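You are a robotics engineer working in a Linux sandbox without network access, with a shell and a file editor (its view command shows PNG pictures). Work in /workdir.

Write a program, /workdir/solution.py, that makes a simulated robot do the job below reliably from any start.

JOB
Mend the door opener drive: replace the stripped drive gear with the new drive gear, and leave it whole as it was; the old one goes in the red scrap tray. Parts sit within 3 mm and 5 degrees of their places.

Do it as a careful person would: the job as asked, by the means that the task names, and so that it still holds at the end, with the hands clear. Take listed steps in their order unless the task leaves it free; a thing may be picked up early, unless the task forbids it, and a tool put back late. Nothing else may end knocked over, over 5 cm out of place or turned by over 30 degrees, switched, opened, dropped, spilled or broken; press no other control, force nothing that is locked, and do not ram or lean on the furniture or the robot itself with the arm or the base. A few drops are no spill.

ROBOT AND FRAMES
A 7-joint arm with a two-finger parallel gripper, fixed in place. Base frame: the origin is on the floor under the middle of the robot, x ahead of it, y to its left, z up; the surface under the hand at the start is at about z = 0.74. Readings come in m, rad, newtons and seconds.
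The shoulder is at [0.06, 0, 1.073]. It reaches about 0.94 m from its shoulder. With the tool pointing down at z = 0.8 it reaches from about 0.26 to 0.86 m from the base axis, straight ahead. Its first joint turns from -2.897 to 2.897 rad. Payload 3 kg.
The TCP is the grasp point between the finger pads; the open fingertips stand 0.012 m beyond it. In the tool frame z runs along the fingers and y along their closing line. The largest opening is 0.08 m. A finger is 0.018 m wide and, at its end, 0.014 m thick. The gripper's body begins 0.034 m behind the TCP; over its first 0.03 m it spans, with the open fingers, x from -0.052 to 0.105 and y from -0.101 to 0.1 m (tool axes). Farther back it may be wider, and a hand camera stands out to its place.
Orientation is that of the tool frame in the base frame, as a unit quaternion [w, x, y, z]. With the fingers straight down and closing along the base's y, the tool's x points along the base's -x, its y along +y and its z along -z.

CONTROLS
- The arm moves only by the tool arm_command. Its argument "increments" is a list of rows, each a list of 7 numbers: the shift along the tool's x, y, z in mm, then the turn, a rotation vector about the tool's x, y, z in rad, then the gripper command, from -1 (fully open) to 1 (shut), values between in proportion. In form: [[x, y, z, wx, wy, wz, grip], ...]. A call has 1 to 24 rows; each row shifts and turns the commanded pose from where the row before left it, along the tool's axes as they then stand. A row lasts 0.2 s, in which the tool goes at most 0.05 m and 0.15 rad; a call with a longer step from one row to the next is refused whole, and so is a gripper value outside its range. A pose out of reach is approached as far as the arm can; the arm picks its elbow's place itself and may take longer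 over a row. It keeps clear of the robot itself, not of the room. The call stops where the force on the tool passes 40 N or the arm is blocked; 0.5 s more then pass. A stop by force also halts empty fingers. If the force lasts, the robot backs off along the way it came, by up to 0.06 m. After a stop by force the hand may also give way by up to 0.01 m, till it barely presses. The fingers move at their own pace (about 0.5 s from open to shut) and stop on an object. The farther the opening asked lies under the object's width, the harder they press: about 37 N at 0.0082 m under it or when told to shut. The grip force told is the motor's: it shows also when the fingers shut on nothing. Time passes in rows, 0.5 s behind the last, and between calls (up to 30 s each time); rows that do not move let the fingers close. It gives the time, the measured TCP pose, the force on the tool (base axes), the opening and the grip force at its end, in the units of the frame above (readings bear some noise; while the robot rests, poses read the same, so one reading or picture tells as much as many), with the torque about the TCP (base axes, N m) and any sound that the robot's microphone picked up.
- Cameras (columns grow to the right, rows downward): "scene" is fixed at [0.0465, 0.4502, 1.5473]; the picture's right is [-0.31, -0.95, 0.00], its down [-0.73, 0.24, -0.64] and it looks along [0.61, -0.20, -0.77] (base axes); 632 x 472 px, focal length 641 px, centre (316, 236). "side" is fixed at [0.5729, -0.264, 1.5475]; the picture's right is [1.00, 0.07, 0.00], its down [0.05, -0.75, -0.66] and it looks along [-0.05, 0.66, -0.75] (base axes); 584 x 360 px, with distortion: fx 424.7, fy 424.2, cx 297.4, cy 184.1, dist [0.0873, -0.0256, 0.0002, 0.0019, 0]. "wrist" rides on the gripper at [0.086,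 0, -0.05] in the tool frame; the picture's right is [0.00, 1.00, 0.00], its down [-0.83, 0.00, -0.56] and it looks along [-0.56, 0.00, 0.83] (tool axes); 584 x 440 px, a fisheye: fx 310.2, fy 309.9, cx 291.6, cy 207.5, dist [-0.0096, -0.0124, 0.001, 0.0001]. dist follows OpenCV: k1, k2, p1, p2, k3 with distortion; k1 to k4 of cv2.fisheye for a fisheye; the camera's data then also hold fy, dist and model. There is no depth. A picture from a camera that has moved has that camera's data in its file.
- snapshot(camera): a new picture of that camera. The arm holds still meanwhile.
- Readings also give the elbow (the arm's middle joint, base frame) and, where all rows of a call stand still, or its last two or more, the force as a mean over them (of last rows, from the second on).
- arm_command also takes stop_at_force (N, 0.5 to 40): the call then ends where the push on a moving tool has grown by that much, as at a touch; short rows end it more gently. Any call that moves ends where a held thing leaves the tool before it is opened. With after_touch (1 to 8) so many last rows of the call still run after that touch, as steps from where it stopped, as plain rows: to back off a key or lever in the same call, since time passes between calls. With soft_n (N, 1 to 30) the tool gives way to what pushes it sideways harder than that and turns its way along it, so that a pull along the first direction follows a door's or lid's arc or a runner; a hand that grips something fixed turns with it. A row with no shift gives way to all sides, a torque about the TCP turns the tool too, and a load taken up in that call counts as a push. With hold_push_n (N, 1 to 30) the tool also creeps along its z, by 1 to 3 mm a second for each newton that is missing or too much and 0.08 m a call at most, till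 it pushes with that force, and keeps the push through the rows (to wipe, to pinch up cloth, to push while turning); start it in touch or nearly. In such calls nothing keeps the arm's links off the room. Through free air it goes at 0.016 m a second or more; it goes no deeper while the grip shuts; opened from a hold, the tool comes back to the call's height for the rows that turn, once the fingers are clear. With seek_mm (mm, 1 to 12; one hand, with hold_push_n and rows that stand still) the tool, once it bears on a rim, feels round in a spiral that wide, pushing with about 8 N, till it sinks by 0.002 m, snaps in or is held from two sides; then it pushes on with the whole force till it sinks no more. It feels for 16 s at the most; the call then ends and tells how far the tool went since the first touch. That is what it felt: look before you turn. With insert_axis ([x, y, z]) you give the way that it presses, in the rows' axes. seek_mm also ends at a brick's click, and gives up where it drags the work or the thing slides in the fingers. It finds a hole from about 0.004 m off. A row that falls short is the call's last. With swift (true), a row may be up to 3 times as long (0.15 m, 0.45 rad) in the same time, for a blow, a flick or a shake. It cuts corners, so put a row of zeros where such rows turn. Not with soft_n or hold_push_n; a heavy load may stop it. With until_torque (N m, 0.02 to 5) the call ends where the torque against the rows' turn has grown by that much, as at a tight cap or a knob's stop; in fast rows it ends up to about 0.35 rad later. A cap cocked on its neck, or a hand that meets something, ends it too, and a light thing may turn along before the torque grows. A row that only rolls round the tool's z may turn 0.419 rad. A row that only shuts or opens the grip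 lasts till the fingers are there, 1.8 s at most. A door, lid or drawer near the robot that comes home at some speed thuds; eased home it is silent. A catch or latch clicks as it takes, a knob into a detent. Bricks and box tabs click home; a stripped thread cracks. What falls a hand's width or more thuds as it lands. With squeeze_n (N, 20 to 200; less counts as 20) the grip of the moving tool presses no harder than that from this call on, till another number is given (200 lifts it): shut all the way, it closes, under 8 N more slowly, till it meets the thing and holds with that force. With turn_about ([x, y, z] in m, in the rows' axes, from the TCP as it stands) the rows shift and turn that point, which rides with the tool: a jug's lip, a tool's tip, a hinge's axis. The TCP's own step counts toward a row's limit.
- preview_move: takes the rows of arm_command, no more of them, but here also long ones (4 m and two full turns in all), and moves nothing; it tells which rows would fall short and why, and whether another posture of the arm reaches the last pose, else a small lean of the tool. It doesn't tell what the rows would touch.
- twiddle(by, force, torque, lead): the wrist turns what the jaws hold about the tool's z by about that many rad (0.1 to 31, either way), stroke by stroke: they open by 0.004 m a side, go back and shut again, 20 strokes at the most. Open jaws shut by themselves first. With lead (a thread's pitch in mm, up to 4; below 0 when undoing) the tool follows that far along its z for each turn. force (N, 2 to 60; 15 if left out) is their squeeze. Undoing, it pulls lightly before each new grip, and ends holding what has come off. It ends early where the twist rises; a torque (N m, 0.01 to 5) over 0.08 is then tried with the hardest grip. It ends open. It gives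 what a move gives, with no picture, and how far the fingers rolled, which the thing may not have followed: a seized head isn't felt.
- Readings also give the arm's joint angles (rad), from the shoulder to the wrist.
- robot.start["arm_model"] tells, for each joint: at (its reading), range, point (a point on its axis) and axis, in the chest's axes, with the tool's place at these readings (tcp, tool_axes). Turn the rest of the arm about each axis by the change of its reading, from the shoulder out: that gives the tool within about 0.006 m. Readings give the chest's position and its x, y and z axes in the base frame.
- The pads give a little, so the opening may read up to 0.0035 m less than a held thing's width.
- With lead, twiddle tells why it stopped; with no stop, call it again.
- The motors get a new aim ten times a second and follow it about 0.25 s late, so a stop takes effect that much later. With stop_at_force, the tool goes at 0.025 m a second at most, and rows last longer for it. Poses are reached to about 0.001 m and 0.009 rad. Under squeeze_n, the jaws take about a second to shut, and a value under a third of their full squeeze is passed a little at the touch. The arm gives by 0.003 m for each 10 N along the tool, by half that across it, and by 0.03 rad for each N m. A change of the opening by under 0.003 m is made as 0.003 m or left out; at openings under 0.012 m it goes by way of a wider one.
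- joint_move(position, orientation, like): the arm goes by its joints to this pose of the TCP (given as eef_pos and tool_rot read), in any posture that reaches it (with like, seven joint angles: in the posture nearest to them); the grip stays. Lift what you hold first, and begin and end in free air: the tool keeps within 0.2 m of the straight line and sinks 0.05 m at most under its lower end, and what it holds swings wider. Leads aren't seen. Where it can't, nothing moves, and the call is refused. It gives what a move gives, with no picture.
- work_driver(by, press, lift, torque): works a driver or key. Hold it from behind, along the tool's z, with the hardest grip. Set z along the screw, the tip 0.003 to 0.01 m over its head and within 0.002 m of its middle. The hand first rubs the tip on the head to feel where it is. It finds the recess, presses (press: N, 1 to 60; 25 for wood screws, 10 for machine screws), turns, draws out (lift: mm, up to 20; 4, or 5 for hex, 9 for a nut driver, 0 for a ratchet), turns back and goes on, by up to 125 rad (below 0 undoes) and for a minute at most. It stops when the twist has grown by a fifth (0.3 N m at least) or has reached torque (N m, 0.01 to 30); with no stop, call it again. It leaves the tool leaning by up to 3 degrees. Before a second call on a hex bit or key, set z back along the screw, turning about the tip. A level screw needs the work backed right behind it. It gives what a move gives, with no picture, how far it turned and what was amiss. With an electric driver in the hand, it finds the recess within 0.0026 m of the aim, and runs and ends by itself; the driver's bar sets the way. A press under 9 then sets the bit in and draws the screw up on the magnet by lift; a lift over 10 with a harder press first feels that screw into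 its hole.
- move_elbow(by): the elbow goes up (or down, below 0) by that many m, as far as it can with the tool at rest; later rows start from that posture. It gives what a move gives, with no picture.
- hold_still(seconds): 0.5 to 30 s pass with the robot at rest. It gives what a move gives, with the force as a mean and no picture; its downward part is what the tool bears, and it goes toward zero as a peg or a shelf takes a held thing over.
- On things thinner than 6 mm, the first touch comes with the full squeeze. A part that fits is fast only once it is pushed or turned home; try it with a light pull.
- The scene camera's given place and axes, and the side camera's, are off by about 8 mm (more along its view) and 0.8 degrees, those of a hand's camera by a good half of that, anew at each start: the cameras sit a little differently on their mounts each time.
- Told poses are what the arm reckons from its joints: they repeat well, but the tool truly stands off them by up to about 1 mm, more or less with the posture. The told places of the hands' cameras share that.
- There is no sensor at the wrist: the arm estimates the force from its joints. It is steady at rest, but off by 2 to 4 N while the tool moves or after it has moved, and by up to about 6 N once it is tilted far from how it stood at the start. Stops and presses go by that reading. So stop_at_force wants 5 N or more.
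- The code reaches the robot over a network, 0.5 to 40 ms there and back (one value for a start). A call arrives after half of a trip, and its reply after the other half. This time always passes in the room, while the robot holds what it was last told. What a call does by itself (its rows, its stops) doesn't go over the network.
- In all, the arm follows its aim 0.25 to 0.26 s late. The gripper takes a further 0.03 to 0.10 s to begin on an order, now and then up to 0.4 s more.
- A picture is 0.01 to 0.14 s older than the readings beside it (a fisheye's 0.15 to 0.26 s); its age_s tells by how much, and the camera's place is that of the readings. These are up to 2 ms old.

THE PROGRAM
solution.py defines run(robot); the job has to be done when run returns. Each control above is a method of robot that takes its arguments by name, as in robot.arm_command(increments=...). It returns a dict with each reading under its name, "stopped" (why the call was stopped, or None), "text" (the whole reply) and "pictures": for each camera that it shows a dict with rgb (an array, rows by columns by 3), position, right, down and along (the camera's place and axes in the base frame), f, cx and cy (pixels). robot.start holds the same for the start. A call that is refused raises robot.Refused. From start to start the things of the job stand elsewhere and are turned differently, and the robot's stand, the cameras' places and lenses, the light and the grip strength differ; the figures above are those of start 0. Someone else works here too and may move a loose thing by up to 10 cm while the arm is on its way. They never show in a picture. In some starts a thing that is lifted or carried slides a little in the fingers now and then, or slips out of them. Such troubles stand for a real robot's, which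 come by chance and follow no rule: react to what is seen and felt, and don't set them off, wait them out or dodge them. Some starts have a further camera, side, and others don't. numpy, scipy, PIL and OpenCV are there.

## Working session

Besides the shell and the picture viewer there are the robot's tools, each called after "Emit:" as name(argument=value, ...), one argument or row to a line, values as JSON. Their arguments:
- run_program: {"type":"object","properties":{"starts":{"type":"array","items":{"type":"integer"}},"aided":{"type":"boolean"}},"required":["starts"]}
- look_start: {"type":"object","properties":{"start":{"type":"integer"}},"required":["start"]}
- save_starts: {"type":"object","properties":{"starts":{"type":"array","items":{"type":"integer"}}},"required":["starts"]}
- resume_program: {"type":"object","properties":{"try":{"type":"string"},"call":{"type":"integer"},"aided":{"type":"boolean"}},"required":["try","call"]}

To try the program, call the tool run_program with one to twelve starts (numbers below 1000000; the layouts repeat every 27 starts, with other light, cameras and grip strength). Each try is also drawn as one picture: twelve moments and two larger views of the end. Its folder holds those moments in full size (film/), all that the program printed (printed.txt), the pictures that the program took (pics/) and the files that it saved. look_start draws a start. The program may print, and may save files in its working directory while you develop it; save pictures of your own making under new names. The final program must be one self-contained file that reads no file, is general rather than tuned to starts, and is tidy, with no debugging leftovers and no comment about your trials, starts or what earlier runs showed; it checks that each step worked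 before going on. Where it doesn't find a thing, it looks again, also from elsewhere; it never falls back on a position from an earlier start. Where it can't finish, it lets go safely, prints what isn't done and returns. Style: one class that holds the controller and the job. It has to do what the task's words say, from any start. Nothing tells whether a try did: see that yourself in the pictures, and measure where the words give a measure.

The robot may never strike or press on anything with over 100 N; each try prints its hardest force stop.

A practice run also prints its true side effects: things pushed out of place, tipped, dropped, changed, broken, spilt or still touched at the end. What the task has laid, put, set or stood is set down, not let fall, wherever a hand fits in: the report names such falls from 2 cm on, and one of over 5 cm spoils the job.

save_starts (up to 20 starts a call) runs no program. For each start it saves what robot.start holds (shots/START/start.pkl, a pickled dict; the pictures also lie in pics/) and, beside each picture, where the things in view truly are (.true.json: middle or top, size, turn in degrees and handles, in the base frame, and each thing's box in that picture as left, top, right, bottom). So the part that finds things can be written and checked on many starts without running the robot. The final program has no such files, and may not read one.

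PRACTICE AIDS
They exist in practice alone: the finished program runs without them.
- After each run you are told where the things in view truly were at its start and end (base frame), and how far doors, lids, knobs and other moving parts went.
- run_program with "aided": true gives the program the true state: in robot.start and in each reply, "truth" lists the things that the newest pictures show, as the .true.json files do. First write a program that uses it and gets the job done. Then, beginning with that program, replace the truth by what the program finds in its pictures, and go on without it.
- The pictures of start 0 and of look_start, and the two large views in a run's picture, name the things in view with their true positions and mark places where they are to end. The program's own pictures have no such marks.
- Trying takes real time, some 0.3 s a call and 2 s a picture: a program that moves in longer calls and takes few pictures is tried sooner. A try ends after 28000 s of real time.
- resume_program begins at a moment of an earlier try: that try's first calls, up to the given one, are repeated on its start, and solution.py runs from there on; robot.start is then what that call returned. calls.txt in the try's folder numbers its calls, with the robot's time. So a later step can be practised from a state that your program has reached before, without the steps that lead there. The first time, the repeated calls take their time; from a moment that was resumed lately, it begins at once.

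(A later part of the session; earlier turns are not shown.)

```bash
cd /workdir; sed -n 420,850p job.py
```

```text
                         tuple(round(2 * half / CELL) for half in TRAY_HALF[::-1]))
        trays.append(Record(middle=points.reshape(-1, 3)[cover.argmax()], axes=turned(yaw), score=cover.max()))
    return best_of(trays)


# ---------------------------------------------------------------------------------------------------------- job

class GearSwap:
    """The arm's controller and the job. A step that does not work out raises RuntimeError and is taken anew."""

    def __init__(self, robot):
        self.robot = robot
        self.reading = robot.start
        self.arm = {key: np.array(value) for key, value in robot.start['arm_model'].items()}
        self.shoulder = self.arm['point'][0] + robot.start['chest position']
        self.gap = 0.08
        self.gains = {camera: white_balance(picture) for camera, picture in robot.start['pictures'].items()}
        self.fix = np.zeros(6)
        self.parts = self.cap, self.limit, self.collar, self.old, self.new = make_parts()
        self.new.mounted = False
        self.held = None
        self.snapped = False
        self.headroom = 0.018
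        self.tray = None
        self.keyway = 0
        self.grip_lines = {}
        self.set_drive(np.zeros(3), 0)
        self.fixtures = np.full(self.grid.shape[:2], ABOVE_ALL, np.float32)
        self.table = self.free = np.zeros(self.grid.shape[:2], bool)

    # ------------------------------------------------------------------------------------------------ the arm

    @property
    def tcp(self):
        return np.array(self.reading['eef_pos'])

    @property
    def tool(self):
        return Rotation.from_quat(np.roll(self.reading['tool_rot'], -1)).as_matrix()

    @property
    def pose(self):
        tool = self.tool
        return self.tcp, bearing(tool[:, 1]) - 90, np.degrees(np.arctan2(tool[2, 0], -tool[2, 2]))

    @property
    def force(self):
        return np.array(self.reading['force'])

    def azimuth(self, point):
        return bearing(point - self.shoulder)

    def unwound(self, point, yaw):
        """The yaw as the last joint reaches it at this point."""
        return self.azimuth(point) + wrap(yaw - self.azimuth(point), -150)

    def reaches(self, point, yaw, tilt):
        """Whether the arm reaches a pose with its elbow up and all joints off their limits."""
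        arm, goal, azimuth = self.arm, attitude(yaw, tilt), self.azimuth(point)
        angles = np.array([np.radians(azimuth), 0.5, 0, 1.8, 0, 0.9, np.radians(azimuth - self.unwound(point, yaw))])
        for _ in range(15):
            turn, shift, axes, pivots = LEVEL, self.shoulder - arm['point'][0], [], []
            for axis, pivot, change in zip(arm['axis'], arm['point'], angles - arm['at']):
                axes.append(turn @ axis)
                pivots.append(turn @ pivot + shift)
                turn = turn @ cv2.Rodrigues(axis * change)[0]
                shift = pivots[-1] - turn @ pivot
            tcp = turn @ arm['tcp'] + shift
            error = np.r_[point - tcp, Rotation.from_matrix(goal @ arm['tool_axes'] @ turn.T).as_rotvec()]
            if np.linalg.norm(error) < 0.001:
                spare = np.minimum(angles - arm['range'][:, 0], arm['range'][:, 1] - angles)
                return bool(np.all(spare > [0.1, 0.1, 0, 0.1, 0.9, 0.2, 0.2]) and 0.62 < angles[3] < 2.85)
            jacobian = np.c_[np.cross(axes, tcp - pivots), axes].T * [1, 1, 0, 1, 1, 1, 1]
            step = jacobian.T @ np.linalg.solve(jacobian @ jacobian.T + 1e-4 * np.eye(6), error)
            angles += step / max(1, 2 * abs(step).max())
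        return False

    def in_reach(self, ranked, complaint):
        """Of (cost, pose) pairs, the cheapest pose that the arm reaches."""
        for _, pose in sorted(ranked, key=lambda entry: entry[0]):
            if self.reaches(*pose):
                return pose
        raise RuntimeError(complaint)

    def follow(self, poses, **options):
        """Takes the tool through the poses; False if the arm stopped on the way."""
        rows, point, axes = [], self.tcp, self.tool
        for goal, yaw, tilt in poses:
            turn = Rotation.from_matrix(axes.T @ attitude(yaw, tilt)).as_rotvec()
            rows.append([*((goal - point) @ axes * 1000).tolist(), *turn.tolist(), float(1 - self.gap / 0.04)])
            point, axes = goal, attitude(yaw, tilt)
        for first in range(0, len(rows), 24):
            self.reading = self.robot.arm_command(increments=rows[first:first + 24], **options)
            self.snapped |= 'snap' in str(self.reading.get('heard'))
            if self.held and self.reading['opening'] < THINNEST:
                part, self.held = self.held.part, None
                part.seen, part.fell = self.tcp, True
                raise RuntimeError(f'the {part.name} slipped out of the fingers')
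            if self.reading['stopped']:
                return False
        return True

    def between(self, start, goal, stride):
        """Evenly spaced poses from one pose to another, without the first."""
        start, goal = (np.r_[point, self.unwound(point, yaw), tilt] for point, yaw, tilt in (start, goal))
        change = goal - start
        count = int(max(np.linalg.norm(change[:3]) / stride, np.hypot(*change[3:]) / 7)) + 1
        return [(pose[:3], *pose[3:]) for pose in np.linspace(start, goal, count + 1)[1:]]

    def move(self, pose, stride=0.01, **options):
        """Takes the tool straight to a pose; False if the arm stopped on the way."""
        return self.follow(self.between(self.pose, pose, stride) + [pose], **options)

    def nudge(self, shift, twist=0, stride=0.002, **options):
        """Changes the commanded pose by a shift and a twist about the vertical, whatever the tool bears on."""
        point, yaw, tilt = self.pose
        return self.move((point + shift, yaw + twist, tilt), stride, **options)

    def settle(self, pose):
        """Closes the last fraction of a millimetre that friction in the joints leaves."""
        for _ in range(3):
            if apart(self.tcp, pose[0]) < 0.0005:
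                return
            self.move(pose)

    def set_jaws(self, gap):
        self.gap = min(gap, 0.08)
        self.follow([self.pose], squeeze_n=60)

    # ---------------------------------------------------------------------------------------- room for the hand

    def set_drive(self, shaft, yaw):
        self.shaft, self.drive_yaw, self.drive = shaft * FLAT, yaw, turned(yaw)
        self.layout = mesh(*[(*span, CELL) for span in MAP_SPANS])
        self.grid = self.shaft + self.layout @ self.drive.T[:2]

    def at(self, chart, points):
        """The values of a chart of the table under some points."""
        cells = np.rint((((points - self.shaft) @ self.drive)[..., :2] - self.layout[0, 0]) / CELL).astype(int)
        return chart[tuple(np.moveaxis(np.clip(cells, 0, np.array(chart.shape) - 1), -1, 0))]

    def relief(self, without=None):
        """A chart of the heights of all that is known to be on the table."""
        heights = self.fixtures.copy()
        if self.tray:
            inset = (TRAY_HALF - abs((self.grid - self.tray.middle) @ self.tray.axes[:, :2])).min(2)
            heights[inset > -0.003] = TRAY_RIM + 0.002
            heights[inset > 0.01] = TRAY_FLOOR
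        for part in self.parts:
            if part.place and part is not without:
                for corners in np.split(corners_of(part, part.place), len(part.rings)):
                    under = apart(self.grid, corners.mean(0)) < apart(corners, corners.mean(0)).max() + 0.001
                    heights[under] = np.maximum(heights[under], corners[:, 2].max() + 0.002)
        return heights

    def bulk(self):
        """Points that fill the hand and what it holds, in the tool's frame."""
        if not self.held:
            return hand_points(max(self.gap, self.reading['opening']))
        load = [rim_points(self.held.part) * [scale, scale, 1] for scale in (1, 0.6, 0.2)]
        return np.vstack([hand_points(self.reading['opening']), self.held.foot + np.vstack(load) @ self.held.axes.T])

    def lowest(self, relief, points, pose):
        """The height at which the TCP is when the points, lowered at this pose, touch the relief."""
        offsets = points @ attitude(*pose[1:]).T
        return (self.at(relief, pose[0] + offsets) - offsets[:, 2]).max()

    def room(self, reliefs, points, pose):
        """The widest of the margins that the hand keeps on its way down to a pose; 0 if it does not fit."""
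        return max([margin for margin, relief in reliefs.items()
                    if self.lowest(relief, points, pose) <= pose[0][2] + 0.0005], default=0)

    def reliefs(self, without=None):
        relief = self.relief(without)
        return {margin: cv2.dilate(relief, disc(margin / CELL)) for margin in (0.012, 0.008, 0.004, 0.002)}

    def airspace(self):
        """The chart of the heights that the hand and its load stay above while they travel."""
        return np.maximum(cv2.dilate(self.relief(), disc(0.016 / CELL)), TABLE + 0.02) + self.headroom

    def route(self, corners):
        """Poses from the present one through the corners, as high as the things on the way make it necessary."""
        stride = 0.016 if self.held else 0.03
        poses = [self.pose]
        for corner in corners:
            poses += self.between(poses[-1], corner, stride)
        airspace, points = self.airspace(), self.bulk()
        heights = np.array([self.lowest(airspace, points, pose) for pose in poses])
        heights[[0, -1]] = np.maximum(heights[[0, -1]], [poses[0][0][2], poses[-1][0][2]])
        heights = np.minimum(np.maximum.accumulate(heights), np.maximum.accumulate(heights[::-1])[::-1])
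        order = np.arange(len(poses))
        heights = (heights - abs(order - order[:, None]) * stride).max(1)
        raised = [(point * FLAT + UP * z, yaw, tilt) for (point, yaw, tilt), z in zip(poses, heights)]
        return (self.between(poses[0], raised[0], stride) + raised
                + self.between(raised[-1], poses[-1], stride / 2) + poses[-1:] * 2)

    def travel(self, pose, by=()):
        """Takes the tool by some points to a pose, over everything and if need be with the hand upright midway."""
        start = self.pose
        azimuth = (self.azimuth(start[0]) + self.azimuth(pose[0])) / 2
        detour = [self.shoulder * FLAT + heading(azimuth) * 0.55 + UP * pose[0][2]]
        for points, tilt in ((by, pose[2]), (by, 20), (by, 0), (detour, 20), (detour, 0)):
            yaws = np.linspace(self.unwound(*start[:2]), self.unwound(*pose[:2]), len(points) + 2)[1:]
            poses = self.route([(point, yaw, tilt) for point, yaw in zip(points, yaws)] + [pose])
            if all(self.reaches(*step) for step in poses[3::3]):
                break
        if not self.follow(poses):
            self.headroom = min(self.headroom + 0.02, 0.08)
            raise RuntimeError('the arm was stopped on its way')
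        if np.linalg.norm(self.tcp - pose[0]) > 0.003:
            self.move(pose, stop_at_force=10)

    def carry(self, pose):
        """Takes the held part to a pose; to and from the shaft it goes over the open front of the plate."""
        nearer, farther = sorted(apart(point, self.shaft) for point in (self.tcp, pose[0]))
        self.travel(pose, [self.shaft + self.drive @ [-0.07, -0.025, TABLE]] if nearer < 0.03 < 0.09 < farther else ())

    def hidden(self, relief, part, spot, eye):
        """The share of a part at a spot that other things hide from an eye."""
        points = spot + heading(np.arange(0, 360, 60)) * part.radius * 0.7
        rays = points[:, None] + (eye - points)[:, None] * np.linspace(0.05, 1, 50)[:, None]
        return (self.at(relief, rays) > rays[..., 2]).any(1).mean()

    # -------------------------------------------------------------------------------------------------- looking

    def wrist_view(self, picture):
        view = make_view(picture, self.gains['wrist'], self.fix)
        rows, columns = np.indices(view.clear.shape)
        fingers = project(view, self.tcp + self.tool @ [0.011, 0, 0.013])[1]
        view.clear *= (rows < fingers - 12) & (np.hypot(rows - picture['cy'], columns - picture['cx']) < 320)
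        if self.held:
            outline = project(view, self.held_foot() + rim_points(self.held.part) @ (self.tool @ self.held.axes).T)
            cv2.fillConvexPoly(view.clear, cv2.convexHull(outline.astype(np.int32)), 0)
        return view

    def look(self):
        return self.wrist_view(self.robot.snapshot(camera='wrist')['pictures']['wrist'])

    def look_at(self, point, distance, swing=0, slants=((20, 10), (0, 25), (0, 40), (-15, 52))):
        """A view of a point from about this distance; slants are pairs of tool tilt and angle of view."""
        airspace, points, azimuth = self.airspace(), self.bulk(), self.azimuth(point)
        for short in np.arange(0, 0.5, 0.06):
            for yaw in azimuth + np.array([swing, swing / 2, 0]):
                for tilt, slant in slants:
                    eye = point - heading(azimuth) * short + turned(yaw, -slant)[:, 2] * distance
                    tcp = eye - attitude(yaw, tilt) @ CAMERA
                    tcp[2] = max(tcp[2], self.lowest(airspace, points, (tcp, yaw, tilt)))
                    if self.reaches(tcp, yaw, tilt):
                        self.travel((tcp, yaw, tilt))
                        return self.look()
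        raise RuntimeError('a place to be looked at is out of reach')

    def lookouts(self, near=None):
        """Points of the table that cover the work area; those round a given point come first."""
        points = [self.shaft + self.drive @ [x, y, TABLE] for x, y in LOOKOUTS]
        return points if near is None else [near * FLAT + UP * TABLE, *sorted(points, key=lambda p: apart(p, near))]

    def find_drive(self):
        """Finds the drive roughly: a green cap over a brown gear over a grey plate, unlike a printed cap."""
        def cap_near(spot, span):
            cap = fit([view], self.cap, resting(self.cap, LEVEL, spot, self.cap.seat), LEVEL[:2] * span)
            gear = fit([view], self.old, resting(self.old, LEVEL, cap.foot, self.old.seat), LEVEL[:2] * 0.004)
            return cap.foot if cap.score > 0.3 and gear.score > 0.06 else None

        grid = mesh((0, 1, 0.003), (-0.9, 0.9, 0.003), (self.cap.seat + 0.009,) * 2 + (1,))[:, :, 0]
        views = [make_view(self.robot.start['pictures'][camera], self.gains[camera], self.fix)
                 for camera in ('scene', 'wrist')]
        hints = [spot for view in views for spot in blobs(view, 'green', grid, self.cap.radius)[:2]]
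        sweep = [self.shoulder * FLAT + heading(azimuth) * 0.6 + UP * PLATE for azimuth in (30, 0, 60, -30, -60)]
        for hint in hints + sweep:
            view = self.look_at(hint, 0.3)
            feet = [cap_near(spot, 0.008) for spot in blobs(view, 'green', grid, self.cap.radius)[:6]]
            for foot in (foot for foot in feet if foot is not None):
                view = self.look_at(foot * FLAT + UP * PLATE, 0.38)
                foot = cap_near(foot, 0.025)
                yaw, score = (0, 0) if foot is None else plate_yaw(view, foot)
                if score > 0.5:
                    self.set_drive(foot, yaw)
                    return view
        raise RuntimeError('the drive was not found')

    def chart_table(self, views):
        """Charts the table, its free places and the heights of what stands on it for good."""
        wood, bare = (np.max([colour_at(view, kind, self.grid + UP * TABLE) for view in views], 0) > 0.5
                      for kind in ('wood', 'bare'))
        wood = cv2.morphologyEx(wood.astype(np.uint8), cv2.MORPH_OPEN, disc(5))
        outline = max(cv2.findContours(wood, cv2.RETR_EXTERNAL, cv2.CHAIN_APPROX_SIMPLE)[0], key=cv2.contourArea)
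        self.table = cv2.fillConvexPoly(np.zeros_like(wood), cv2.convexHull(outline), 1) > 0
        if self.new.place:
            bare |= (apart(self.grid, self.new.place.foot) < 0.06) | (apart(self.grid, self.tray.middle) < 0.11)
        x, y = np.moveaxis(self.layout, -1, 0)
        self.fixtures = np.where(bare | (y < PLATE_SPANS[1][1] + 0.015), TABLE, CAN_TOP).astype(np.float32)
        leaflet = leaflet_in(views, self.shaft + self.drive @ [0.03, 0.2, TABLE], self.drive_yaw)
        along, back, _ = np.moveaxis((self.grid - leaflet.middle) @ leaflet.axes, -1, 0)
        under = (abs(along) < LEAFLET_WIDTH / 2 + 0.012) & (back > -0.006) & (back < LEAFLET_DEPTH + 0.01)
        self.fixtures[under] = np.minimum(TABLE + 0.03 + LEAFLET_SLOPE * back, ABOVE_ALL)[under]
        self.free = bare & self.table & ~under
        for (left, right), (near, far), top in DRIVE_BLOCKS:
            block = (x >= left) & (x <= right) & (y >= near) & (y <= far)
            self.fixtures[block] = np.maximum(self.fixtures[block], top)
            self.free[block] = False

    def calibrate(self):
        """Finds the shaft's place and the error of the hand camera's mount from views all round the cap."""
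        views, cap, yaw = [], self.cap, self.drive_yaw
        for height, swing, tilt in ((0.92, 30, 0), (0.92, 205, 0), (0.96, GEAR_YAW, GEAR_TILT),
                                    (0.915, GEAR_YAW, GEAR_TILT), (0.97, 90, 0), (0.915, 90, 0)):
            self.travel((self.shaft + UP * height, yaw + swing, tilt))
            views.append(self.look())

        def misfit(unknowns):
            for view in views:
                aim_view(view, unknowns[:6])
            middle = np.r_[unknowns[6:], cap.seat + 0.012]
            errors = [project(view, middle) - pixel for view, pixel in zip(views, pixels)]
            return np.r_[np.ravel(errors) / 0.7, unknowns[:3] / 0.005, unknowns[3:6] / 0.008]

        for span in (0.018, 0.002):
            pixels = []
            for view in views:
                place = resting(cap, LEVEL, self.shaft, cap.seat)
                sight = unit(place.foot - view.eye)
                across = unit(np.cross(sight, view.axes[:, 1]))
                ways = np.array([across, np.cross(sight, across), sight])
                place = fit([view], cap, fit([view], cap, place, ways[:2] * span), ways * [[0.001], [0.001], [0.003]])
                pixels.append(project(view, place.foot + UP * 0.012))
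            result = least_squares(misfit, np.r_[self.fix, self.shaft[:2]], x_scale=0.001, loss='soft_l1')
            remains = misfit(result.x)[:-6]
            self.fix, self.shaft = result.x[:6], np.r_[result.x[6:], 0]
        if np.median(abs(remains)) > 2 or abs(self.fix).max() > 0.035:
            raise RuntimeError('the views of the cap do not agree')

    def survey(self):
        """Learns where everything is before anything is touched."""
        views = [self.find_drive()] + [self.look_at(point, 0.38) for point in self.lookouts()[1:5]]
        self.chart_table(views)
        self.stack_up()
        self.calibrate()
        for view in views:
            aim_view(view, self.fix)
        self.set_drive(self.shaft, plate_yaw(views[0], self.shaft)[0])
        self.chart_table(views)
        self.stack_up()
        self.find_tray(views)
        if not self.find(self.new, views):
            raise RuntimeError(f'the {self.new.name} was not found')
        self.chart_table(views)

    def stack_up(self):
        for part in self.parts[:4]:
            part.place = resting(part, self.drive, self.shaft, part.seat)

    def views_from(self, views, near):
        """Lists of views: the given ones, then new ones from all over the table, as they are asked for."""
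        if views:
            yield views
        for swing in (0, 100):
            for point in self.lookouts(near):
                yield [self.look_at(point, 0.34, swing)]

    def find_tray(self, given=()):
        for views in self.views_from(given, self.tray.middle if self.tray else None):
            tray = best_of(tray_in(view, self.grid[::2, ::2] + UP * TRAY_RIM) for view in views)
            if tray.score > 0.42 and self.at(self.table, tray.middle):
                self.tray = tray
                return
        raise RuntimeError('the scrap tray was not found')

    def supports(self, relief, spot):
        """The heights of the surfaces on which a part near a spot may rest."""
        heights = self.at(relief, spot + lattice((-0.012, 0.012, 0.006), (-0.012, 0.012, 0.006), (0, 0, 1)))
        return [level for level in (TABLE, TRAY_FLOOR, PLATE) if (abs(heights - level) < 0.001).any()]

    def sightings(self, view, part):
        """Places at which a view seems to show a loose part."""
        relief, places = self.relief(part), []
        for spot in blobs(view, part.colour, self.grid[::2, ::2] + UP * (TABLE + part.height / 2), 1.1 * part.radius):
            lifted = spot + (view.eye - spot) * (PLATE - TABLE) / (view.eye - spot)[2]
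            supports = self.supports(relief, spot) or self.supports(relief, lifted)
            if part is self.new and not supports and self.at(self.fixtures, spot) < CAN_TOP + 0.001:
                supports = [TABLE]
            if supports and self.at(self.table, spot) and len(places) < 5:
                places.append(identify([view], part, lifted if supports[0] == PLATE else spot, supports[:1], 45))
        return [place for place in places if place.score > 0.2]

    def inspect(self, part, guess):
        """Looks at a place from two sides; True if the part rests there, and then its place is known."""
        spot, relief, distance = middle_of(part, guess), self.relief(part), 0.11 + 2 * part.radius
        swings = sorted((0, 110, 55, -55, 165), key=lambda swing: self.hidden(
            relief, part, spot, spot + turned(self.azimuth(spot) + swing, -32)[:, 2] * distance))
        views = [self.look_at(spot, distance, swing, ((0, 32), (0, 45), (-15, 52))) for swing in sorted(swings[:2])]
        place = identify(views, part, spot, self.supports(relief, spot) or [TABLE], 20)
        propped = loosen(views, part, place)
        if propped.score > place.score + 0.1:
            flat = lean_of(place.axes.T @ propped.axes) < 7 and abs(propped.support - place.support) < 0.003
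            place = Record(**{**vars(place), 'score': propped.score}) if flat else propped
        if place.score < 0.36 or place.tint < 0.25:
            return False
        part.place, part.mounted = bore_first(views, part, place) if part is self.cap else place, False
        return True

    def on_shaft(self, part):
        """Looks at the shaft from the side; True if the part is on it, and then its height is known."""
        self.travel((self.shaft + UP * 0.912, self.drive_yaw + 90, 0))
        view = self.look()
        place = best_of(fit([view], part, resting(part, self.drive, self.shaft, z), LEVEL * 0.0008, 0.0008, 0.0004)
                        for z in np.arange(part.seat - 0.002, SHAFT_TOP + 0.002, 0.002))
        part.mounted = place.score > 0.15
        part.place = resting(part, self.drive, self.shaft, place.foot[2]) if part.mounted else None
        if part is self.new and part.mounted:
            self.keyway = keyway_yaw(view, part)
        return part.mounted

    def find(self, part, given=()):
        """Searches for a part, first where it was last: it may be on the shaft, or lie anywhere in any way."""
        part.place, part.mounted, near = None, False, part.seen
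        self.set_jaws(0.044)
        if near is not None and apart(near, self.shaft) < 0.03 and self.on_shaft(part):
            return True
        for views in self.views_from(given, near):
            places = [place for view in views for place in self.sightings(view, part)]
            if any(self.inspect(part, place) for place in sorted(places, key=lambda place: -place.score)[:2]):
                return True
        return False

    def still_there(self, part, view):
        """Whether a close view shows a part at its place; a loose part's exact place is taken from it."""
        place = fit([view], part, part.place, LEVEL[:2] * (0.002 if part.mounted else 0.008))
        shows = place.score > 0.15 if part.mounted else place.score > 0.27 and place.tint > 0.2
        if not shows or apart(place.foot, part.place.foot) > 0.007:
            part.seen, part.place = part.place.foot, None
```

```bash
cd /workdir; sed -n 850,1300p job.py
```

```text
            part.seen, part.place = part.place.foot, None
        elif not part.mounted:
            part.place = place
        return part.place is not None

    def confirm(self, part, view):
        if not self.still_there(part, view):
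            raise RuntimeError(f'the {part.name} is not where it was')

    def take_stock(self, thorough):
        """Finds the parts whose places are unknown and, if thorough, checks on the others that wait to be fitted.
        Gives a part that is nowhere to be seen, or None."""
        for part in sorted(self.parts, key=lambda part: part.place is not None):
            if thorough and part.place and not part.mounted and part is not self.old:
                self.still_there(part, self.look_at(middle_of(part, part.place), 0.18))
            if not (part.place or self.find(part)):
                return part
        return None

    # ------------------------------------------------------------------------------------------------- handling

    def shaft_grip(self, part):
        """The yaw and the tilt with which a part is held on the shaft."""
        if part is self.old or part is self.new:
            return self.drive_yaw + GEAR_YAW, GEAR_TILT
        return self.drive_yaw + 90, 0

    def choose_grip(self, part, options):
        """Of (cost, yaw, tilt) options, the cheapest that fits and is in reach, as yaw, tilt and gap; or None."""
        reliefs, ranked = self.reliefs(part), []
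        for cost, yaw, tilt in options:
            point, width = grip_of(part, part.place, yaw, tilt)
            eye = point + UP * HOVER + attitude(yaw, tilt) @ CAMERA
            cost += 2 * self.hidden(reliefs[0.002], part, middle_of(part, part.place), eye)
            for spare in (0.016, 0.008):
                room = self.room(reliefs, hand_points(width + spare), (point, yaw, tilt))
                if room:
                    ranked.append((cost + 0.004 / room + 0.008 / spare, yaw, tilt, width + spare))
        for _, yaw, tilt, gap in sorted(ranked):
            point = grip_of(part, part.place, yaw, tilt)[0]
            if self.reaches(point, yaw, tilt) and self.reaches(point + UP * HOVER, yaw, tilt):
                return yaw, tilt, gap
        return None

    def pick_up(self, part, cost):
        """Takes a loose part across its axis, in the way for which a cost of yaw and tilt is least."""
        yaws = self.drive_yaw + np.arange(0, 360, 15)
        if 20 < lean_of(part.place.axes) < 160:
            yaws = bearing(part.place.axes[:, 2]) + np.array([0, 180])
        grip = self.choose_grip(part, [(cost(yaw, tilt), yaw, tilt) for yaw in yaws for tilt in TILTS])
        if not grip:
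            self.make_room(part)
            raise RuntimeError(f'the hand did not fit round the {part.name}')
        self.approach(part, *grip)
        self.grasp(part, *grip[:2])
        return grip[:2]

    def make_room(self, part):
        """Moves a part that is hemmed in to the open table with any grip that fits, or else a neighbour of it."""
        near = [other for other in self.parts
                if other is part or other.place and not other.mounted and other is not self.old
                and apart(other.place.foot, part.place.foot) < 0.12]
        for other in sorted(near, key=lambda other: apart(other.place.foot, part.place.foot)):
            options = [(abs(tilt) / 40 + abs(np.sin(np.radians(2 * off))), bearing(other.place.axes[:, 2]) + off, tilt)
                       for off in range(0, 360, 15) for tilt in TILTS]
            grip = self.choose_grip(other, options)
            if grip:
                self.approach(other, *grip)
                self.grasp(other, *grip[:2])
                return self.park()
        part.seen, part.place = part.place.foot, None

    def approach(self, part, yaw, tilt, gap):
        """Brings the open hand over a part and looks at it."""
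        point = grip_of(part, part.place, yaw, tilt)[0] + UP * HOVER
        point[2] = max(point[2], 0.905 if part.mounted else 0)
        self.gap = min(gap, 0.08)
        self.travel((point, yaw, tilt))
        view = self.look()
        if part.mounted or self.hidden(self.relief(part), part, middle_of(part, part.place), view.eye) < 0.2:
            self.confirm(part, view)
        if part is self.new and not part.mounted and lean_of(part.place.axes) < 1:
            self.keyway = keyway_yaw(view, part)

    def grasp(self, part, yaw, tilt):
        """Comes down on a part from above, takes it and lifts it off its support."""
        place = part.place
        point, width = grip_of(part, place, yaw, tilt)
        above = (point + UP * (0.025 if not part.mounted else SHAFT_TOP + 0.024 - point[2]), yaw, tilt)
        arrived = self.move(above, stop_at_force=10)
        self.settle(above)
        arrived = arrived and self.move((point, yaw, tilt), 0.005, stop_at_force=8)
        if arrived or self.tcp[2] < point[2] + 0.002:
            self.set_jaws(0)
        part.seen, part.place = place.foot, None
        if not THINNEST < self.reading['opening'] < width + 0.003:
            self.let_go(width + 0.012)
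            raise RuntimeError(f'the fingers did not close on the {part.name}')
        axes = self.tool.T @ place.axes
        if abs(axes[1, 2]) < 0.35:
            axes = Rotation.align_vectors(axes[:, 2] * [1, 0, 1], axes[:, 2])[0].as_matrix() @ axes
        sideways = (point - self.tcp) @ self.tool[:, 1]
        self.held = Record(part=part, foot=(place.foot - self.tcp) @ self.tool - NORTH * sideways, axes=axes,
                           upright=lean_of(place.axes) < 1)
        if part.mounted:
            self.grip_lines.setdefault(part.seat, (self.tcp + self.tool @ self.held.foot) * FLAT)
            self.draw_off()
        else:
            self.nudge(UP * 0.012, stride=0.004)

    def draw_off(self):
        """Pulls the held part straight up and off the shaft."""
        part, (point, yaw, tilt) = self.held.part, self.pose
        clear = point + UP * (SHAFT_TOP + 0.018 - self.held_foot()[2])
        part.mounted = False
        if not self.follow(self.between(self.pose, (point + UP * 0.02, yaw, tilt), 0.002)
                           + self.between((point + UP * 0.02, yaw, tilt), (clear, yaw, tilt), 0.008)):
            self.let_go(2 * part.hub + 0.012)
            raise RuntimeError(f'the {part.name} sticks on the shaft')

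    def held_foot(self):
        return self.tcp + self.tool @ self.held.foot

    def let_go(self, gap):
        """Opens the fingers and lifts the hand clear."""
        self.held = None
        self.set_jaws(gap)
        near_shaft = apart(self.tcp, self.shaft) < 0.03
        self.nudge(UP * (max(0.912 - self.tcp[2], 0.02) if near_shaft else HOVER), stride=0.01)

    def check_hold(self, view):
        """Measures how far the held part has slid down in the fingers, and allows for it."""
        held = self.held
        guess = Record(foot=self.held_foot() - UP * 0.006, axes=self.tool @ held.axes, support=0)
        place = fit([view], held.part, guess, [UP * 0.009], 0.0005)
        slide = self.held_foot()[2] - place.foot[2]
        if place.score > 0.15 and slide > 0.002:
            held.foot = held.foot - slide * self.tool[2]
        return place.score > 0.15 and slide < 0.008

    def release_pose(self, spot, support, yaw, tilt):
        """The pose at which the held part has its middle over a spot, and it or the hand touches the support."""
        held, tool = self.held, attitude(yaw, tilt)
        middle = tool @ (held.foot + held.axes[:, 2] * held.part.height / 2)
        return (spot - middle) * FLAT + UP * (support - (self.bulk() @ tool[2]).min()), yaw, tilt

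    def free_spots(self, part, near):
        """Places on the open table, well off its edges and off other things, the handiest first."""
        free = self.free & (self.relief(part) < TABLE + 0.001)
        space, inland = depth_in(free), depth_in(self.table)
        cost = apart(self.grid, near) + apart(self.grid, self.shaft) + 3 * np.maximum(0.2 - inland, 0)
        cost += 4 * np.maximum(part.radius + 0.06 - space, 0)
        chosen = (slice(None, None, 8),) * 2
        usable = ((space > part.radius + 0.025) & (inland > 0.07) & (self.layout[..., 0] < 0))[chosen]
        return self.grid[chosen][usable][np.argsort(cost[chosen][usable])]

    def put_down(self, stances):
        """Stands the held part on a free spot. stances(spot) gives (yaw, tilt) pairs at which the hand has to fit
        there: the first to let go, the others to take the part again."""
        part, reliefs = self.held.part, self.reliefs()
        points = hand_points(self.reading['opening'] + 0.018)
        for spot in self.free_spots(part, self.tcp):
            first, *others = stances(spot)
            pose = self.release_pose(spot, TABLE, *first)
            poses = [pose] + [(spot + UP * (TABLE + part.grip + 0.004), *other) for other in others]
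            if all(self.room(reliefs, points, each) > 0.01 and self.reaches(*each) for each in poses):
                self.carry((pose[0] + UP * 0.04, *pose[1:]))
                return self.set_down(pose, TABLE)
        raise RuntimeError(f'there is no room to put the {part.name} down')

    def set_down(self, pose, support):
        """Lowers the held part until it touches, lets go and looks how it stands."""
        part, (point, yaw, tilt) = self.held.part, pose
        self.move((point + UP * 0.018, yaw, tilt), stop_at_force=6)
        self.move((point - UP * 0.005, yaw, tilt), 0.002, stop_at_force=6)
        if self.tcp[2] > point[2] + 0.016:
            self.free[apart(self.grid, point) < 0.04] = False
            self.nudge(UP * 0.02, stride=0.005)
            raise RuntimeError(f'something is in the way of the {part.name}')
        axes, upright = self.tool @ self.held.axes, self.held.upright
        spot = part.seen = self.held_foot() + axes[:, 2] * part.height / 2
        part.fell = False
        self.let_go(self.reading['opening'] + 0.018)
        if upright and lean_of(axes) < 15:
            part.place = resting(part, turned(bearing(axes[:, 0])), spot, support)
            self.confirm(part, self.look())
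        elif not self.inspect(part, resting(part, axes, spot, support)):
            raise RuntimeError(f'the {part.name} did not stay where it was put')

    def park(self, yaw=None):
        """Puts the held part on the table as it is."""
        stance = (self.pose[1] if yaw is None else yaw, self.pose[2])
        self.put_down(lambda spot: [stance] if yaw is not None else [(self.azimuth(spot) + 95, stance[1])])

    def stand_up(self, part):
        """Turns a fallen part towards upright by as much as the hand can lean between taking it and letting go."""
        axis = part.place.axes[:, 2]

        def swing(yaw, tilt):
            lean = np.degrees(np.arctan2(axis @ heading(yaw), axis[2]))
            leans = (180, -180) if abs(lean) > 160 else (lean,)
            left, goal = min((abs(each + goal - tilt), goal) for each in leans
                             for goal in [np.clip(tilt - each, min(TILTS), max(TILTS))])
            return (left, goal) if left < 35 or abs(goal - tilt) >= 60 else (abs(lean), tilt)

        yaw, tilt = self.pick_up(part, lambda yaw, tilt: swing(yaw, tilt)[0] / 15 + abs(tilt) / 200)
        tilts = swing(yaw, tilt)[1], min(TILTS), max(TILTS)
        self.put_down(lambda spot: [(self.azimuth(spot) + 95, each) for each in tilts])

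    # ------------------------------------------------------------------------------------------ steps of the job

    def take_off(self, part):
        yaw, tilt = self.shaft_grip(part)
        self.approach(part, yaw, tilt, 2 * part.hub + (0.01 if tilt else 0.018))
        self.grasp(part, yaw, tilt)

    def remove(self, part):
        """One move towards having a part off the shaft; True once it is."""
        if not part.mounted:
            return True
        yaw, tilt = self.shaft_grip(part)
        self.take_off(part)
        self.park(None if tilt else yaw)
        return False

    def set_aside(self, part):
        """One move towards having a part stand on the table; True once it does."""
        if part.mounted:
            self.remove(part)
        elif lean_of(part.place.axes) > 1:
            self.stand_up(part)
        elif part.place.support > TABLE + 0.001:
            self.restage(part)
        else:
            return True
        return False

    def restage(self, part):
        """Moves an upright part to where the hand can take it as it has to hold it on the shaft."""
        shaft_yaw, shaft_tilt = self.shaft_grip(part)
        if part is not self.new:
            yaw, tilt = self.pick_up(part, lambda yaw, tilt: abs(tilt) / 20 + abs(wrap(yaw - shaft_yaw)) / 200)
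            return self.put_down(lambda spot: [(self.azimuth(spot) + 95 if tilt else shaft_yaw, tilt), (shaft_yaw, 0)])

        def release_yaw(yaw, spot):
            return yaw + self.azimuth(spot) + 105 - self.keyed_yaw()

        def awkwardness(yaw, tilt):
            off = wrap(yaw + 105 - self.keyed_yaw(), -150)
            usual = (45, 110) if tilt == 0 else (90, 40)
            return abs(tilt) / 40 + (abs(off - usual[0]) / usual[1]) ** 4

        yaw, tilt = self.pick_up(part, awkwardness)
        if awkwardness(yaw, tilt) > 3:
            return self.park()
        self.put_down(lambda spot: [(release_yaw(yaw, spot), tilt), (self.azimuth(spot) + 105, shaft_tilt)])

    def keyed_yaw(self):
        """The yaw at which to take the new gear so that its keyway will meet the key."""
        return self.keyway - KEY_YAW + GEAR_YAW

    def scrap(self, part):
        """One move towards having a part lie in the scrap tray; True once it does."""
        if part.mounted:
            self.take_off(part)
        else:
            self.find_tray()
            offset = (middle_of(part, part.place) - self.tray.middle) @ self.tray.axes[:, :2]
            if np.all(abs(offset) < TRAY_HALF - 0.025) and not part.fell:
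                return True
            self.pick_up(part, lambda yaw, tilt: abs(tilt) / 20)
        by = [self.shaft + self.drive @ [x, -0.108, TABLE] for x in (0.04, 0.21)
              if (self.tcp - self.shaft) @ self.drive[:, 0] < x - 0.02]
        for _ in range(4):
            pose = self.tray_pose()
            self.travel((pose[0] + UP * 0.06, *pose[1:]), by)
            seen, by = tray_in(self.look(), self.grid[::2, ::2] + UP * TRAY_RIM), ()
            if seen.score > 0.1 and apart(seen.middle, self.tray.middle) < 0.016:
                self.set_down(pose, TRAY_FLOOR)
                return False
            self.find_tray()
        raise RuntimeError('the scrap tray does not stay in its place')

    def check_scrap(self, part):
        """Looks once more whether a part lies in the scrap tray, and takes it back there if not."""
        self.confirm(part, self.look_at(middle_of(part, part.place), 0.16))
        return self.scrap(part)

    def tray_pose(self):
        """The pose at which to let go over the tray: one with room for the hand and little turning."""
        reliefs, points = self.reliefs(), hand_points(self.reading['opening'] + 0.018)
        _, yaw, tilt = self.pose
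        yaw, ranked = self.unwound(self.tcp, yaw), []
        for option in self.azimuth(self.tray.middle) + np.arange(-140, 200, 10):
            for lean in (tilt, tilt * 0.7, tilt * 0.4):
                pose = self.release_pose(self.tray.middle, TRAY_FLOOR, option, lean)
                room = self.room(reliefs, points, pose)
                if room > 0.005:
                    ranked.append((0.02 / room + abs(option - yaw) / 300 + abs(lean - tilt) / 6, pose))
        return self.in_reach(ranked, 'the hand does not fit over the scrap tray')

    def mount(self, part):
        """One move towards having a part on its seat; True once it is."""
        shaft_yaw, tilt = self.shaft_grip(part)
        if part.mounted:
            keyed = part is not self.new or abs(wrap(self.keyed_yaw() - shaft_yaw)) < 4
            if part.place.foot[2] < part.seat + 0.0035 and keyed and (part is not self.cap or self.snapped):
                return True
        if not self.set_aside(part):
            return False
        if part is self.new:
            view = self.look_at(middle_of(part, part.place), 0.15)
            self.confirm(part, view)
            self.keyway = keyway_yaw(view, part)
            options = [(0, self.keyed_yaw(), tilt)]
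        else:
            options = [(abs(off) / 60, shaft_yaw + off, tilt) for off in range(-165, 181, 15)]
        grip = self.choose_grip(part, options)
        if not grip:
            self.restage(part)
            return False
        self.approach(part, *grip)
        yaw = self.keyed_yaw() if part is self.new else grip[0]
        if abs(wrap(yaw - grip[0])) > 6:
            raise RuntimeError('the keyway is not where it seemed to be')
        self.grasp(part, yaw, tilt)
        self.insert(shaft_yaw, tilt)
        return False

    def over_shaft(self, height, yaw, tilt):
        """The pose at which the held part is in line with the shaft, with its foot at this height."""
        return self.grip_lines[self.held.part.seat] + UP * height - attitude(yaw, tilt) @ self.held.foot, yaw, tilt

    def insert(self, yaw, tilt):
        """Slides the held part down the shaft onto its seat, lets go and looks whether it is there."""
        part = self.held.part
        self.carry(self.over_shaft(SHAFT_TOP + 0.02, yaw, tilt))
        if not self.check_hold(self.look()):
            raise RuntimeError(f'the {part.name} has shifted in the fingers')
        self.move(self.over_shaft(SHAFT_TOP + 0.004, yaw, tilt), 0.005, stop_at_force=7)
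        self.settle(self.over_shaft(SHAFT_TOP + 0.004, yaw, tilt))
        for twist in (0, 0, 0, 3, -6, 9, -12, 6):
            height = self.held_foot()[2]
            if height < part.seat + 0.003:
                break
            if twist and height > SHAFT_TOP - 0.003:
                self.follow([self.pose] * 3, hold_push_n=8, seek_mm=4, insert_axis=(-self.tool[2]).tolist())
            elif twist and part is self.new:
                self.nudge(UP * 0.001, twist)
            self.nudge(UP * (part.seat - 0.004 - self.held_foot()[2]), stride=0.003, stop_at_force=7)
        if self.held_foot()[2] > part.seat + 0.008:
            self.held.upright = False
            self.draw_off()
            raise RuntimeError(f'the {part.name} does not go down the shaft')
        if part is self.cap:
            self.press_home()
        felt, part.seen = self.held_foot()[2], self.shaft
        self.let_go(2 * part.hub + 0.012)
        if self.on_shaft(part) and 0 < part.place.foot[2] - felt < 0.006:
            part.place.foot[2] = felt

    def press_home(self):
        """Presses the cap down until it snaps in; if that is not heard, a light pull tells whether it holds."""
        self.snapped = False
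        for _ in range(12):
            self.nudge(self.force * FLAT * 0.0002 - UP * 0.0025)
            if self.snapped or self.force[2] > 33:
                break
        height = self.tcp[2]
        self.nudge(UP * (max(self.force[2], 0) / 2200 + (0 if self.snapped else 0.003)))
        self.snapped |= self.tcp[2] < height + 0.001 and self.force[2] < -3

    def prepare(self):
        """Surveys the work, a second time if the first does not work out."""
        try:
            self.survey()
        except (RuntimeError, self.robot.Refused) as trouble:
            print(f'Looking again: {trouble}.')
            self.fix = np.zeros(6)
            self.survey()

    def persist(self, step, part):
        """Repeats the moves of a step until it is done. After any trouble it first learns anew where the parts are."""
        troubled, lost = False, None
        for _ in range(ATTEMPTS):
            try:
                if self.held:
                    self.park()
                troubled, lost = False, self.take_stock(troubled)
                if lost:
                    break
                if step(part):
                    return
            except (RuntimeError, self.robot.Refused) as trouble:
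                troubled = True
                print(f'Trying again: {trouble}.')
        raise RuntimeError(f'the {lost.name} is lost' if lost else f'the {part.name} cannot be brought to its place')

    def withdraw(self):
        """Puts down what the hand still holds and lifts it clear."""
        try:
            if self.held:
                self.park()
            self.nudge(UP * max(0.98 - self.tcp[2], 0), stride=0.02)
        except (RuntimeError, self.robot.Refused) as trouble:
            print(f'The hand could not be withdrawn: {trouble}.')

    def run(self):
        upper = self.cap, self.limit, self.collar
        steps = [(self.remove, part, 'take off') for part in upper] + [(self.scrap, self.old, 'scrap')]
        steps += [(self.set_aside, part, 'lay out') for part in upper]
        steps += [(self.mount, part, 'fit') for part in (self.new, *upper[::-1])]
        steps += [(self.check_scrap, self.old, 'check on')]
        try:
            self.prepare()
            while steps:
                self.persist(*steps[0][:2])
                steps.pop(0)
            print('The drive is mended and the stripped gear is in the scrap tray.')
        except (RuntimeError, self.robot.Refused) as trouble:
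            print(f'Stopped: {trouble}. Not done: ' + ', '.join(f'{verb} the {part.name}' for _, part, verb in steps))
        self.withdraw()


def run(robot):
    GearSwap(robot).run()
```

```bash
cd /workdir; cat dv.py; cat tracer.py; cat ed.py; cat o37.py; ls -d runs/028* 2>/dev/null || ls | head -100
```

```text
import pickle, glob, time, sys
import numpy as np, cv2
import job
from job import *
from tracer import fmt
np.set_printoptions(precision=4,suppress=True,linewidth=200)
def load(run): return {e['no']:e for e in pickle.load(open(f'runs/{run}/log.pkl','rb'))}
class Fake:
    class Refused(Exception): pass
    def __init__(s,k): s.start=pickle.load(open(f"shots/{k if k<200 else k%27}/start.pkl","rb"))
def restore(run):
    j=GearSwap(Fake(int(run.split("start")[1]))); j.__dict__.update(pickle.load(open(f'runs/{run}/state.pkl','rb'))); j.set_drive(j.shaft,j.drive_yaw); return j
def view_of(j,e):
    j.reading=dict(eef_pos=e['p'],tool_rot=e['rot'],opening=e['opening']); v=j.wrist_view(e['pic']); return v
def bgr(v): return v.picture['rgb'][:,:,::-1].copy()
def gray(a): return np.dstack([np.clip(a*255,0,255).astype(np.uint8)]*3)
def label(im,s):
    im=im.copy(); cv2.putText(im,s,(3,13),0,.42,(0,0,0),3); cv2.putText(im,s,(3,13),0,.42,(0,255,255),1); return im
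def overlay(view,part,place,size=260,gamma=.7,dots=True):
    foot,turn=place.foot,place.axes
    c=project(view,foot+turn[:,2]*part.height/2);half=np.hypot(part.radius,part.height/2)*1.6/np.linalg.norm(view.eye-foot)*view.picture['f'];k=size/2/half
    M=np.array([[k,0,size/2-k*c[0]],[0,k,size/2-k*c[1]]]);im=cv2.warpAffine(bgr(view),M,(size,size),flags=cv2.INTER_CUBIC)
    im=(255*(im/255.)**gamma).astype(np.uint8);sh=template(part,turn,view.eye-foot)
    if dots:
        for q in project(view,foot+sh.points)@M[:,:2].T+M[:,2]: cv2.circle(im,(int(round(q[0])),int(round(q[1]))),1,(0,0,255),-1)
    return im
def tiles(ims,cols):
    H=max(i.shape[0] for i in ims);W=max(i.shape[1] for i in ims);rows=(len(ims)+cols-1)//cols
    M=np.zeros((rows*H,cols*W,3),np.uint8)
    for k,i in enumerate(ims): M[k//cols*H:k//cols*H+i.shape[0],k%cols*W:k%cols*W+i.shape[1]]=i
    return M
def truth(e): return {t['name']:t for t in (e['truth'] or [])}
"""Development wrapper: runs job.py and writes trace.txt and log.pkl into the run's folder."""
import pickle, time, traceback, functools, importlib
import numpy as np
import job
np.set_printoptions(precision=4,suppress=True,linewidth=200)
def fmt(a):
    if isinstance(a,job.Record):
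        if hasattr(a,'name'): return a.name
        if hasattr(a,'foot') and hasattr(a,'support'):
            return f"P({np.round(a.foot,4)} lean {job.lean_of(a.axes):.0f} brg {job.bearing(a.axes[:,2]):.0f} sup {a.support:.3f} sc {getattr(a,'score',-9):.2f})"
        if hasattr(a,'picture'): return f"view{a.picture.get('no')}"
        if hasattr(a,'middle'): return f"tray({a.middle} {job.bearing(a.axes[:,0]):.0f} {a.score:.2f})"
        return 'rec'
    if isinstance(a,(list,tuple)): return '('+', '.join(fmt(x) for x in a[:6])+')'
    if isinstance(a,np.ndarray): return str(np.round(a,4)) if a.size<=6 else 'arr'
    if isinstance(a,(float,np.floating)): return f'{a:.4g}'
    if callable(a): return getattr(a,'__name__','fn')
    return str(a)[:40]
METHODS='survey find_drive calibrate find_tray sightings inspect on_shaft find still_there take_stock choose_grip approach grasp draw_off let_go check_hold put_down set_down park stand_up take_off set_aside restage pick_up make_room remove prepare scrap tray_pose mount insert press_home persist withdraw look_at travel'.split()
def run(robot,hook=None,drop=0,most=4,only=None):
    out=open('trace.txt','w',buffering=1); log=[]; depth=[0]; n=[0]; stack=[]
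    def say(s): out.write('  '*depth[0]+s+'\n')
    dropped={}; rng=np.random.default_rng(int(time.time()*1000)%2**31+int(abs(sum(robot.start['joint angles']))*1000))
    class Proxy:
        start=robot.start; Refused=robot.Refused
        def __getattr__(s,name):
            def call(**kw):
                rows=kw.get('increments',[])
                if (drop and j.held and j.gap==0 and len(rows)>=7 and len(kw)==1 and sum(dropped.values())<most and dropped.get(j.held.part.name,0)<2
                        and (not only or any(o in j.held.part.name for o in only))
                        and ('draw_off' not in stack or rng.random()<.3) and rng.random()<drop):
                    dropped[j.held.part.name]=dropped.get(j.held.part.name,0)+1
                    k=int(rng.integers(2,min(len(rows)-1,19))); g=1-(j.reading['opening']+.007)/.04
                    kw=dict(increments=rows[:k]+[r_[:6]+[g] for r_ in rows[k:k+2]]+[[0]*6+[g]]*2+[[0]*6+[1]]); say(f'INJECT drop {j.held.part.name}')
                r=getattr(robot,name)(**kw); n[0]+=1
                if name=='snapshot':
                    for c,p in r['pictures'].items():
                        p['no']=n[0]
                        log.append(dict(no=n[0],cam=c,pic=p,tag='/'.join(stack),p=j.reading['eef_pos'],rot=j.reading['tool_rot'],opening=j.reading['opening'],truth=r.get('truth'),fix=j.fix.copy(),shaft=j.shaft.copy(),yaw=j.drive_yaw))
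                    say(f'#{n[0]} snap')
                else:
                    o={k:v for k,v in kw.items() if k not in('increments','squeeze_n')}
                    say(f"#{n[0]} t={r['clock']:.0f} {name[:3]} {len(kw.get('increments',[]))}r {o or ''} -> {r['eef_pos']} F{r['force']} o{r['opening']} {r['stopped'] or ''} {r.get('heard') or ''}")
                    if 'heard' in r['text'] and not r.get('heard'): say('HEARD? '+str(list(r))+r['text'][-200:])
                return r
            return call
    def wrapm(name,f,method=True):
        @functools.wraps(f)
        def g(*a,**k):
            say(f"> {name}({', '.join(fmt(x) for x in a[method:])})"); depth[0]+=1; stack.append(name); t=time.process_time()
            try: r=f(*a,**k)
            except Exception as e:
                depth[0]-=1; stack.pop(); say(f'! {name}: {e!r}'); raise
            depth[0]-=1; stack.pop()
            if r is not None: say(f'< {name} = {fmt(r)}'+(f' [{time.process_time()-t:.1f}s]' if time.process_time()-t>1 else ''))
            return r
        return g
    importlib.reload(job)
    for m in METHODS+getattr(job,'EXTRA',[]):
        if hasattr(job.GearSwap,m): setattr(job.GearSwap,m,wrapm(m,getattr(job.GearSwap,m)))
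    for m in 'identify loosen keyway_yaw plate_yaw tray_in'.split(): setattr(job,m,wrapm(m,getattr(job,m),False))
    fit0=job.fit
    def fit(*a,**k):
        r=fit0(*a,**k)
        if stack and stack[-1] in('still_there','check_hold','find_drive'): say('fit '+fmt(r))
        return r
    job.fit=fit
    job.print=lambda *a:(say('PRINT '+' '.join(map(str,a))),'Trying' in a[0] or print(a[0][:60]))
    best0=job.best_of
    def best_of(p):
        r=best0(p)
        if stack and stack[-1]=='on_shaft': say('best '+fmt(r))
        return r
    job.best_of=best_of
    j=job.GearSwap(Proxy())
    try:
        (hook or (lambda j:j.run()))(j)
    except Exception:
        say(traceback.format_exc()); print(traceback.format_exc()[-600:])
    finally:
        say(f'cpu {time.process_time():.0f}')
        pickle.dump(log,open('log.pkl','wb'))
        pickle.dump({k:v for k,v in j.__dict__.items() if k not in('robot','grid','layout')},open('state.pkl','wb'))
s=open('/workdir/job.py').read()
def rep(a,b):
    global s
    assert s.count(a)==1,(s.count(a),a)
    s=s.replace(a,b)
def save(): open('/workdir/job.py','w').write(s)
from dv import *
import re
ims=[]
for run,name,after in (('028_start56','stripped drive gear',80),('028_start57','new drive gear',179),('028_start58','retainer cap',40),('028_start44','shaft collar',74)):
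    j=restore(run); j.held=None; L=load(run); part=[p for p in j.parts if p.name==name][0]; k=0
    for n in sorted(L):
        e=L[n]; t=truth(e).get(name)
        if n<after or not t or e['tag'].endswith('on_shaft'): continue
        v=view_of(j,e); c=np.array(t['centre']); px=project(v,c); d=np.linalg.norm(c-v.eye)
        if k==0 or (d<.22 and abs(px[0]-290)<120 and abs(px[1]-200)<100 and k<4):
            k+=1; p=Record(foot=c-UP*part.height/2,axes=LEVEL); im=overlay(v,j.old,Record(foot=c-UP*.0165,axes=LEVEL),240,dots=False)
            ims.append(label(im,f"{run[4:]} {n} {e['tag'].split('/')[-2]}"))
    ims+=[np.zeros((240,240,3),np.uint8)]*(4-k)
cv2.imwrite('v/a.png',tiles(ims,8))
runs/028_start43
runs/028_start44
runs/028_start46
runs/028_start55
runs/028_start56
runs/028_start57
runs/028_start58
runs/028_start59
```

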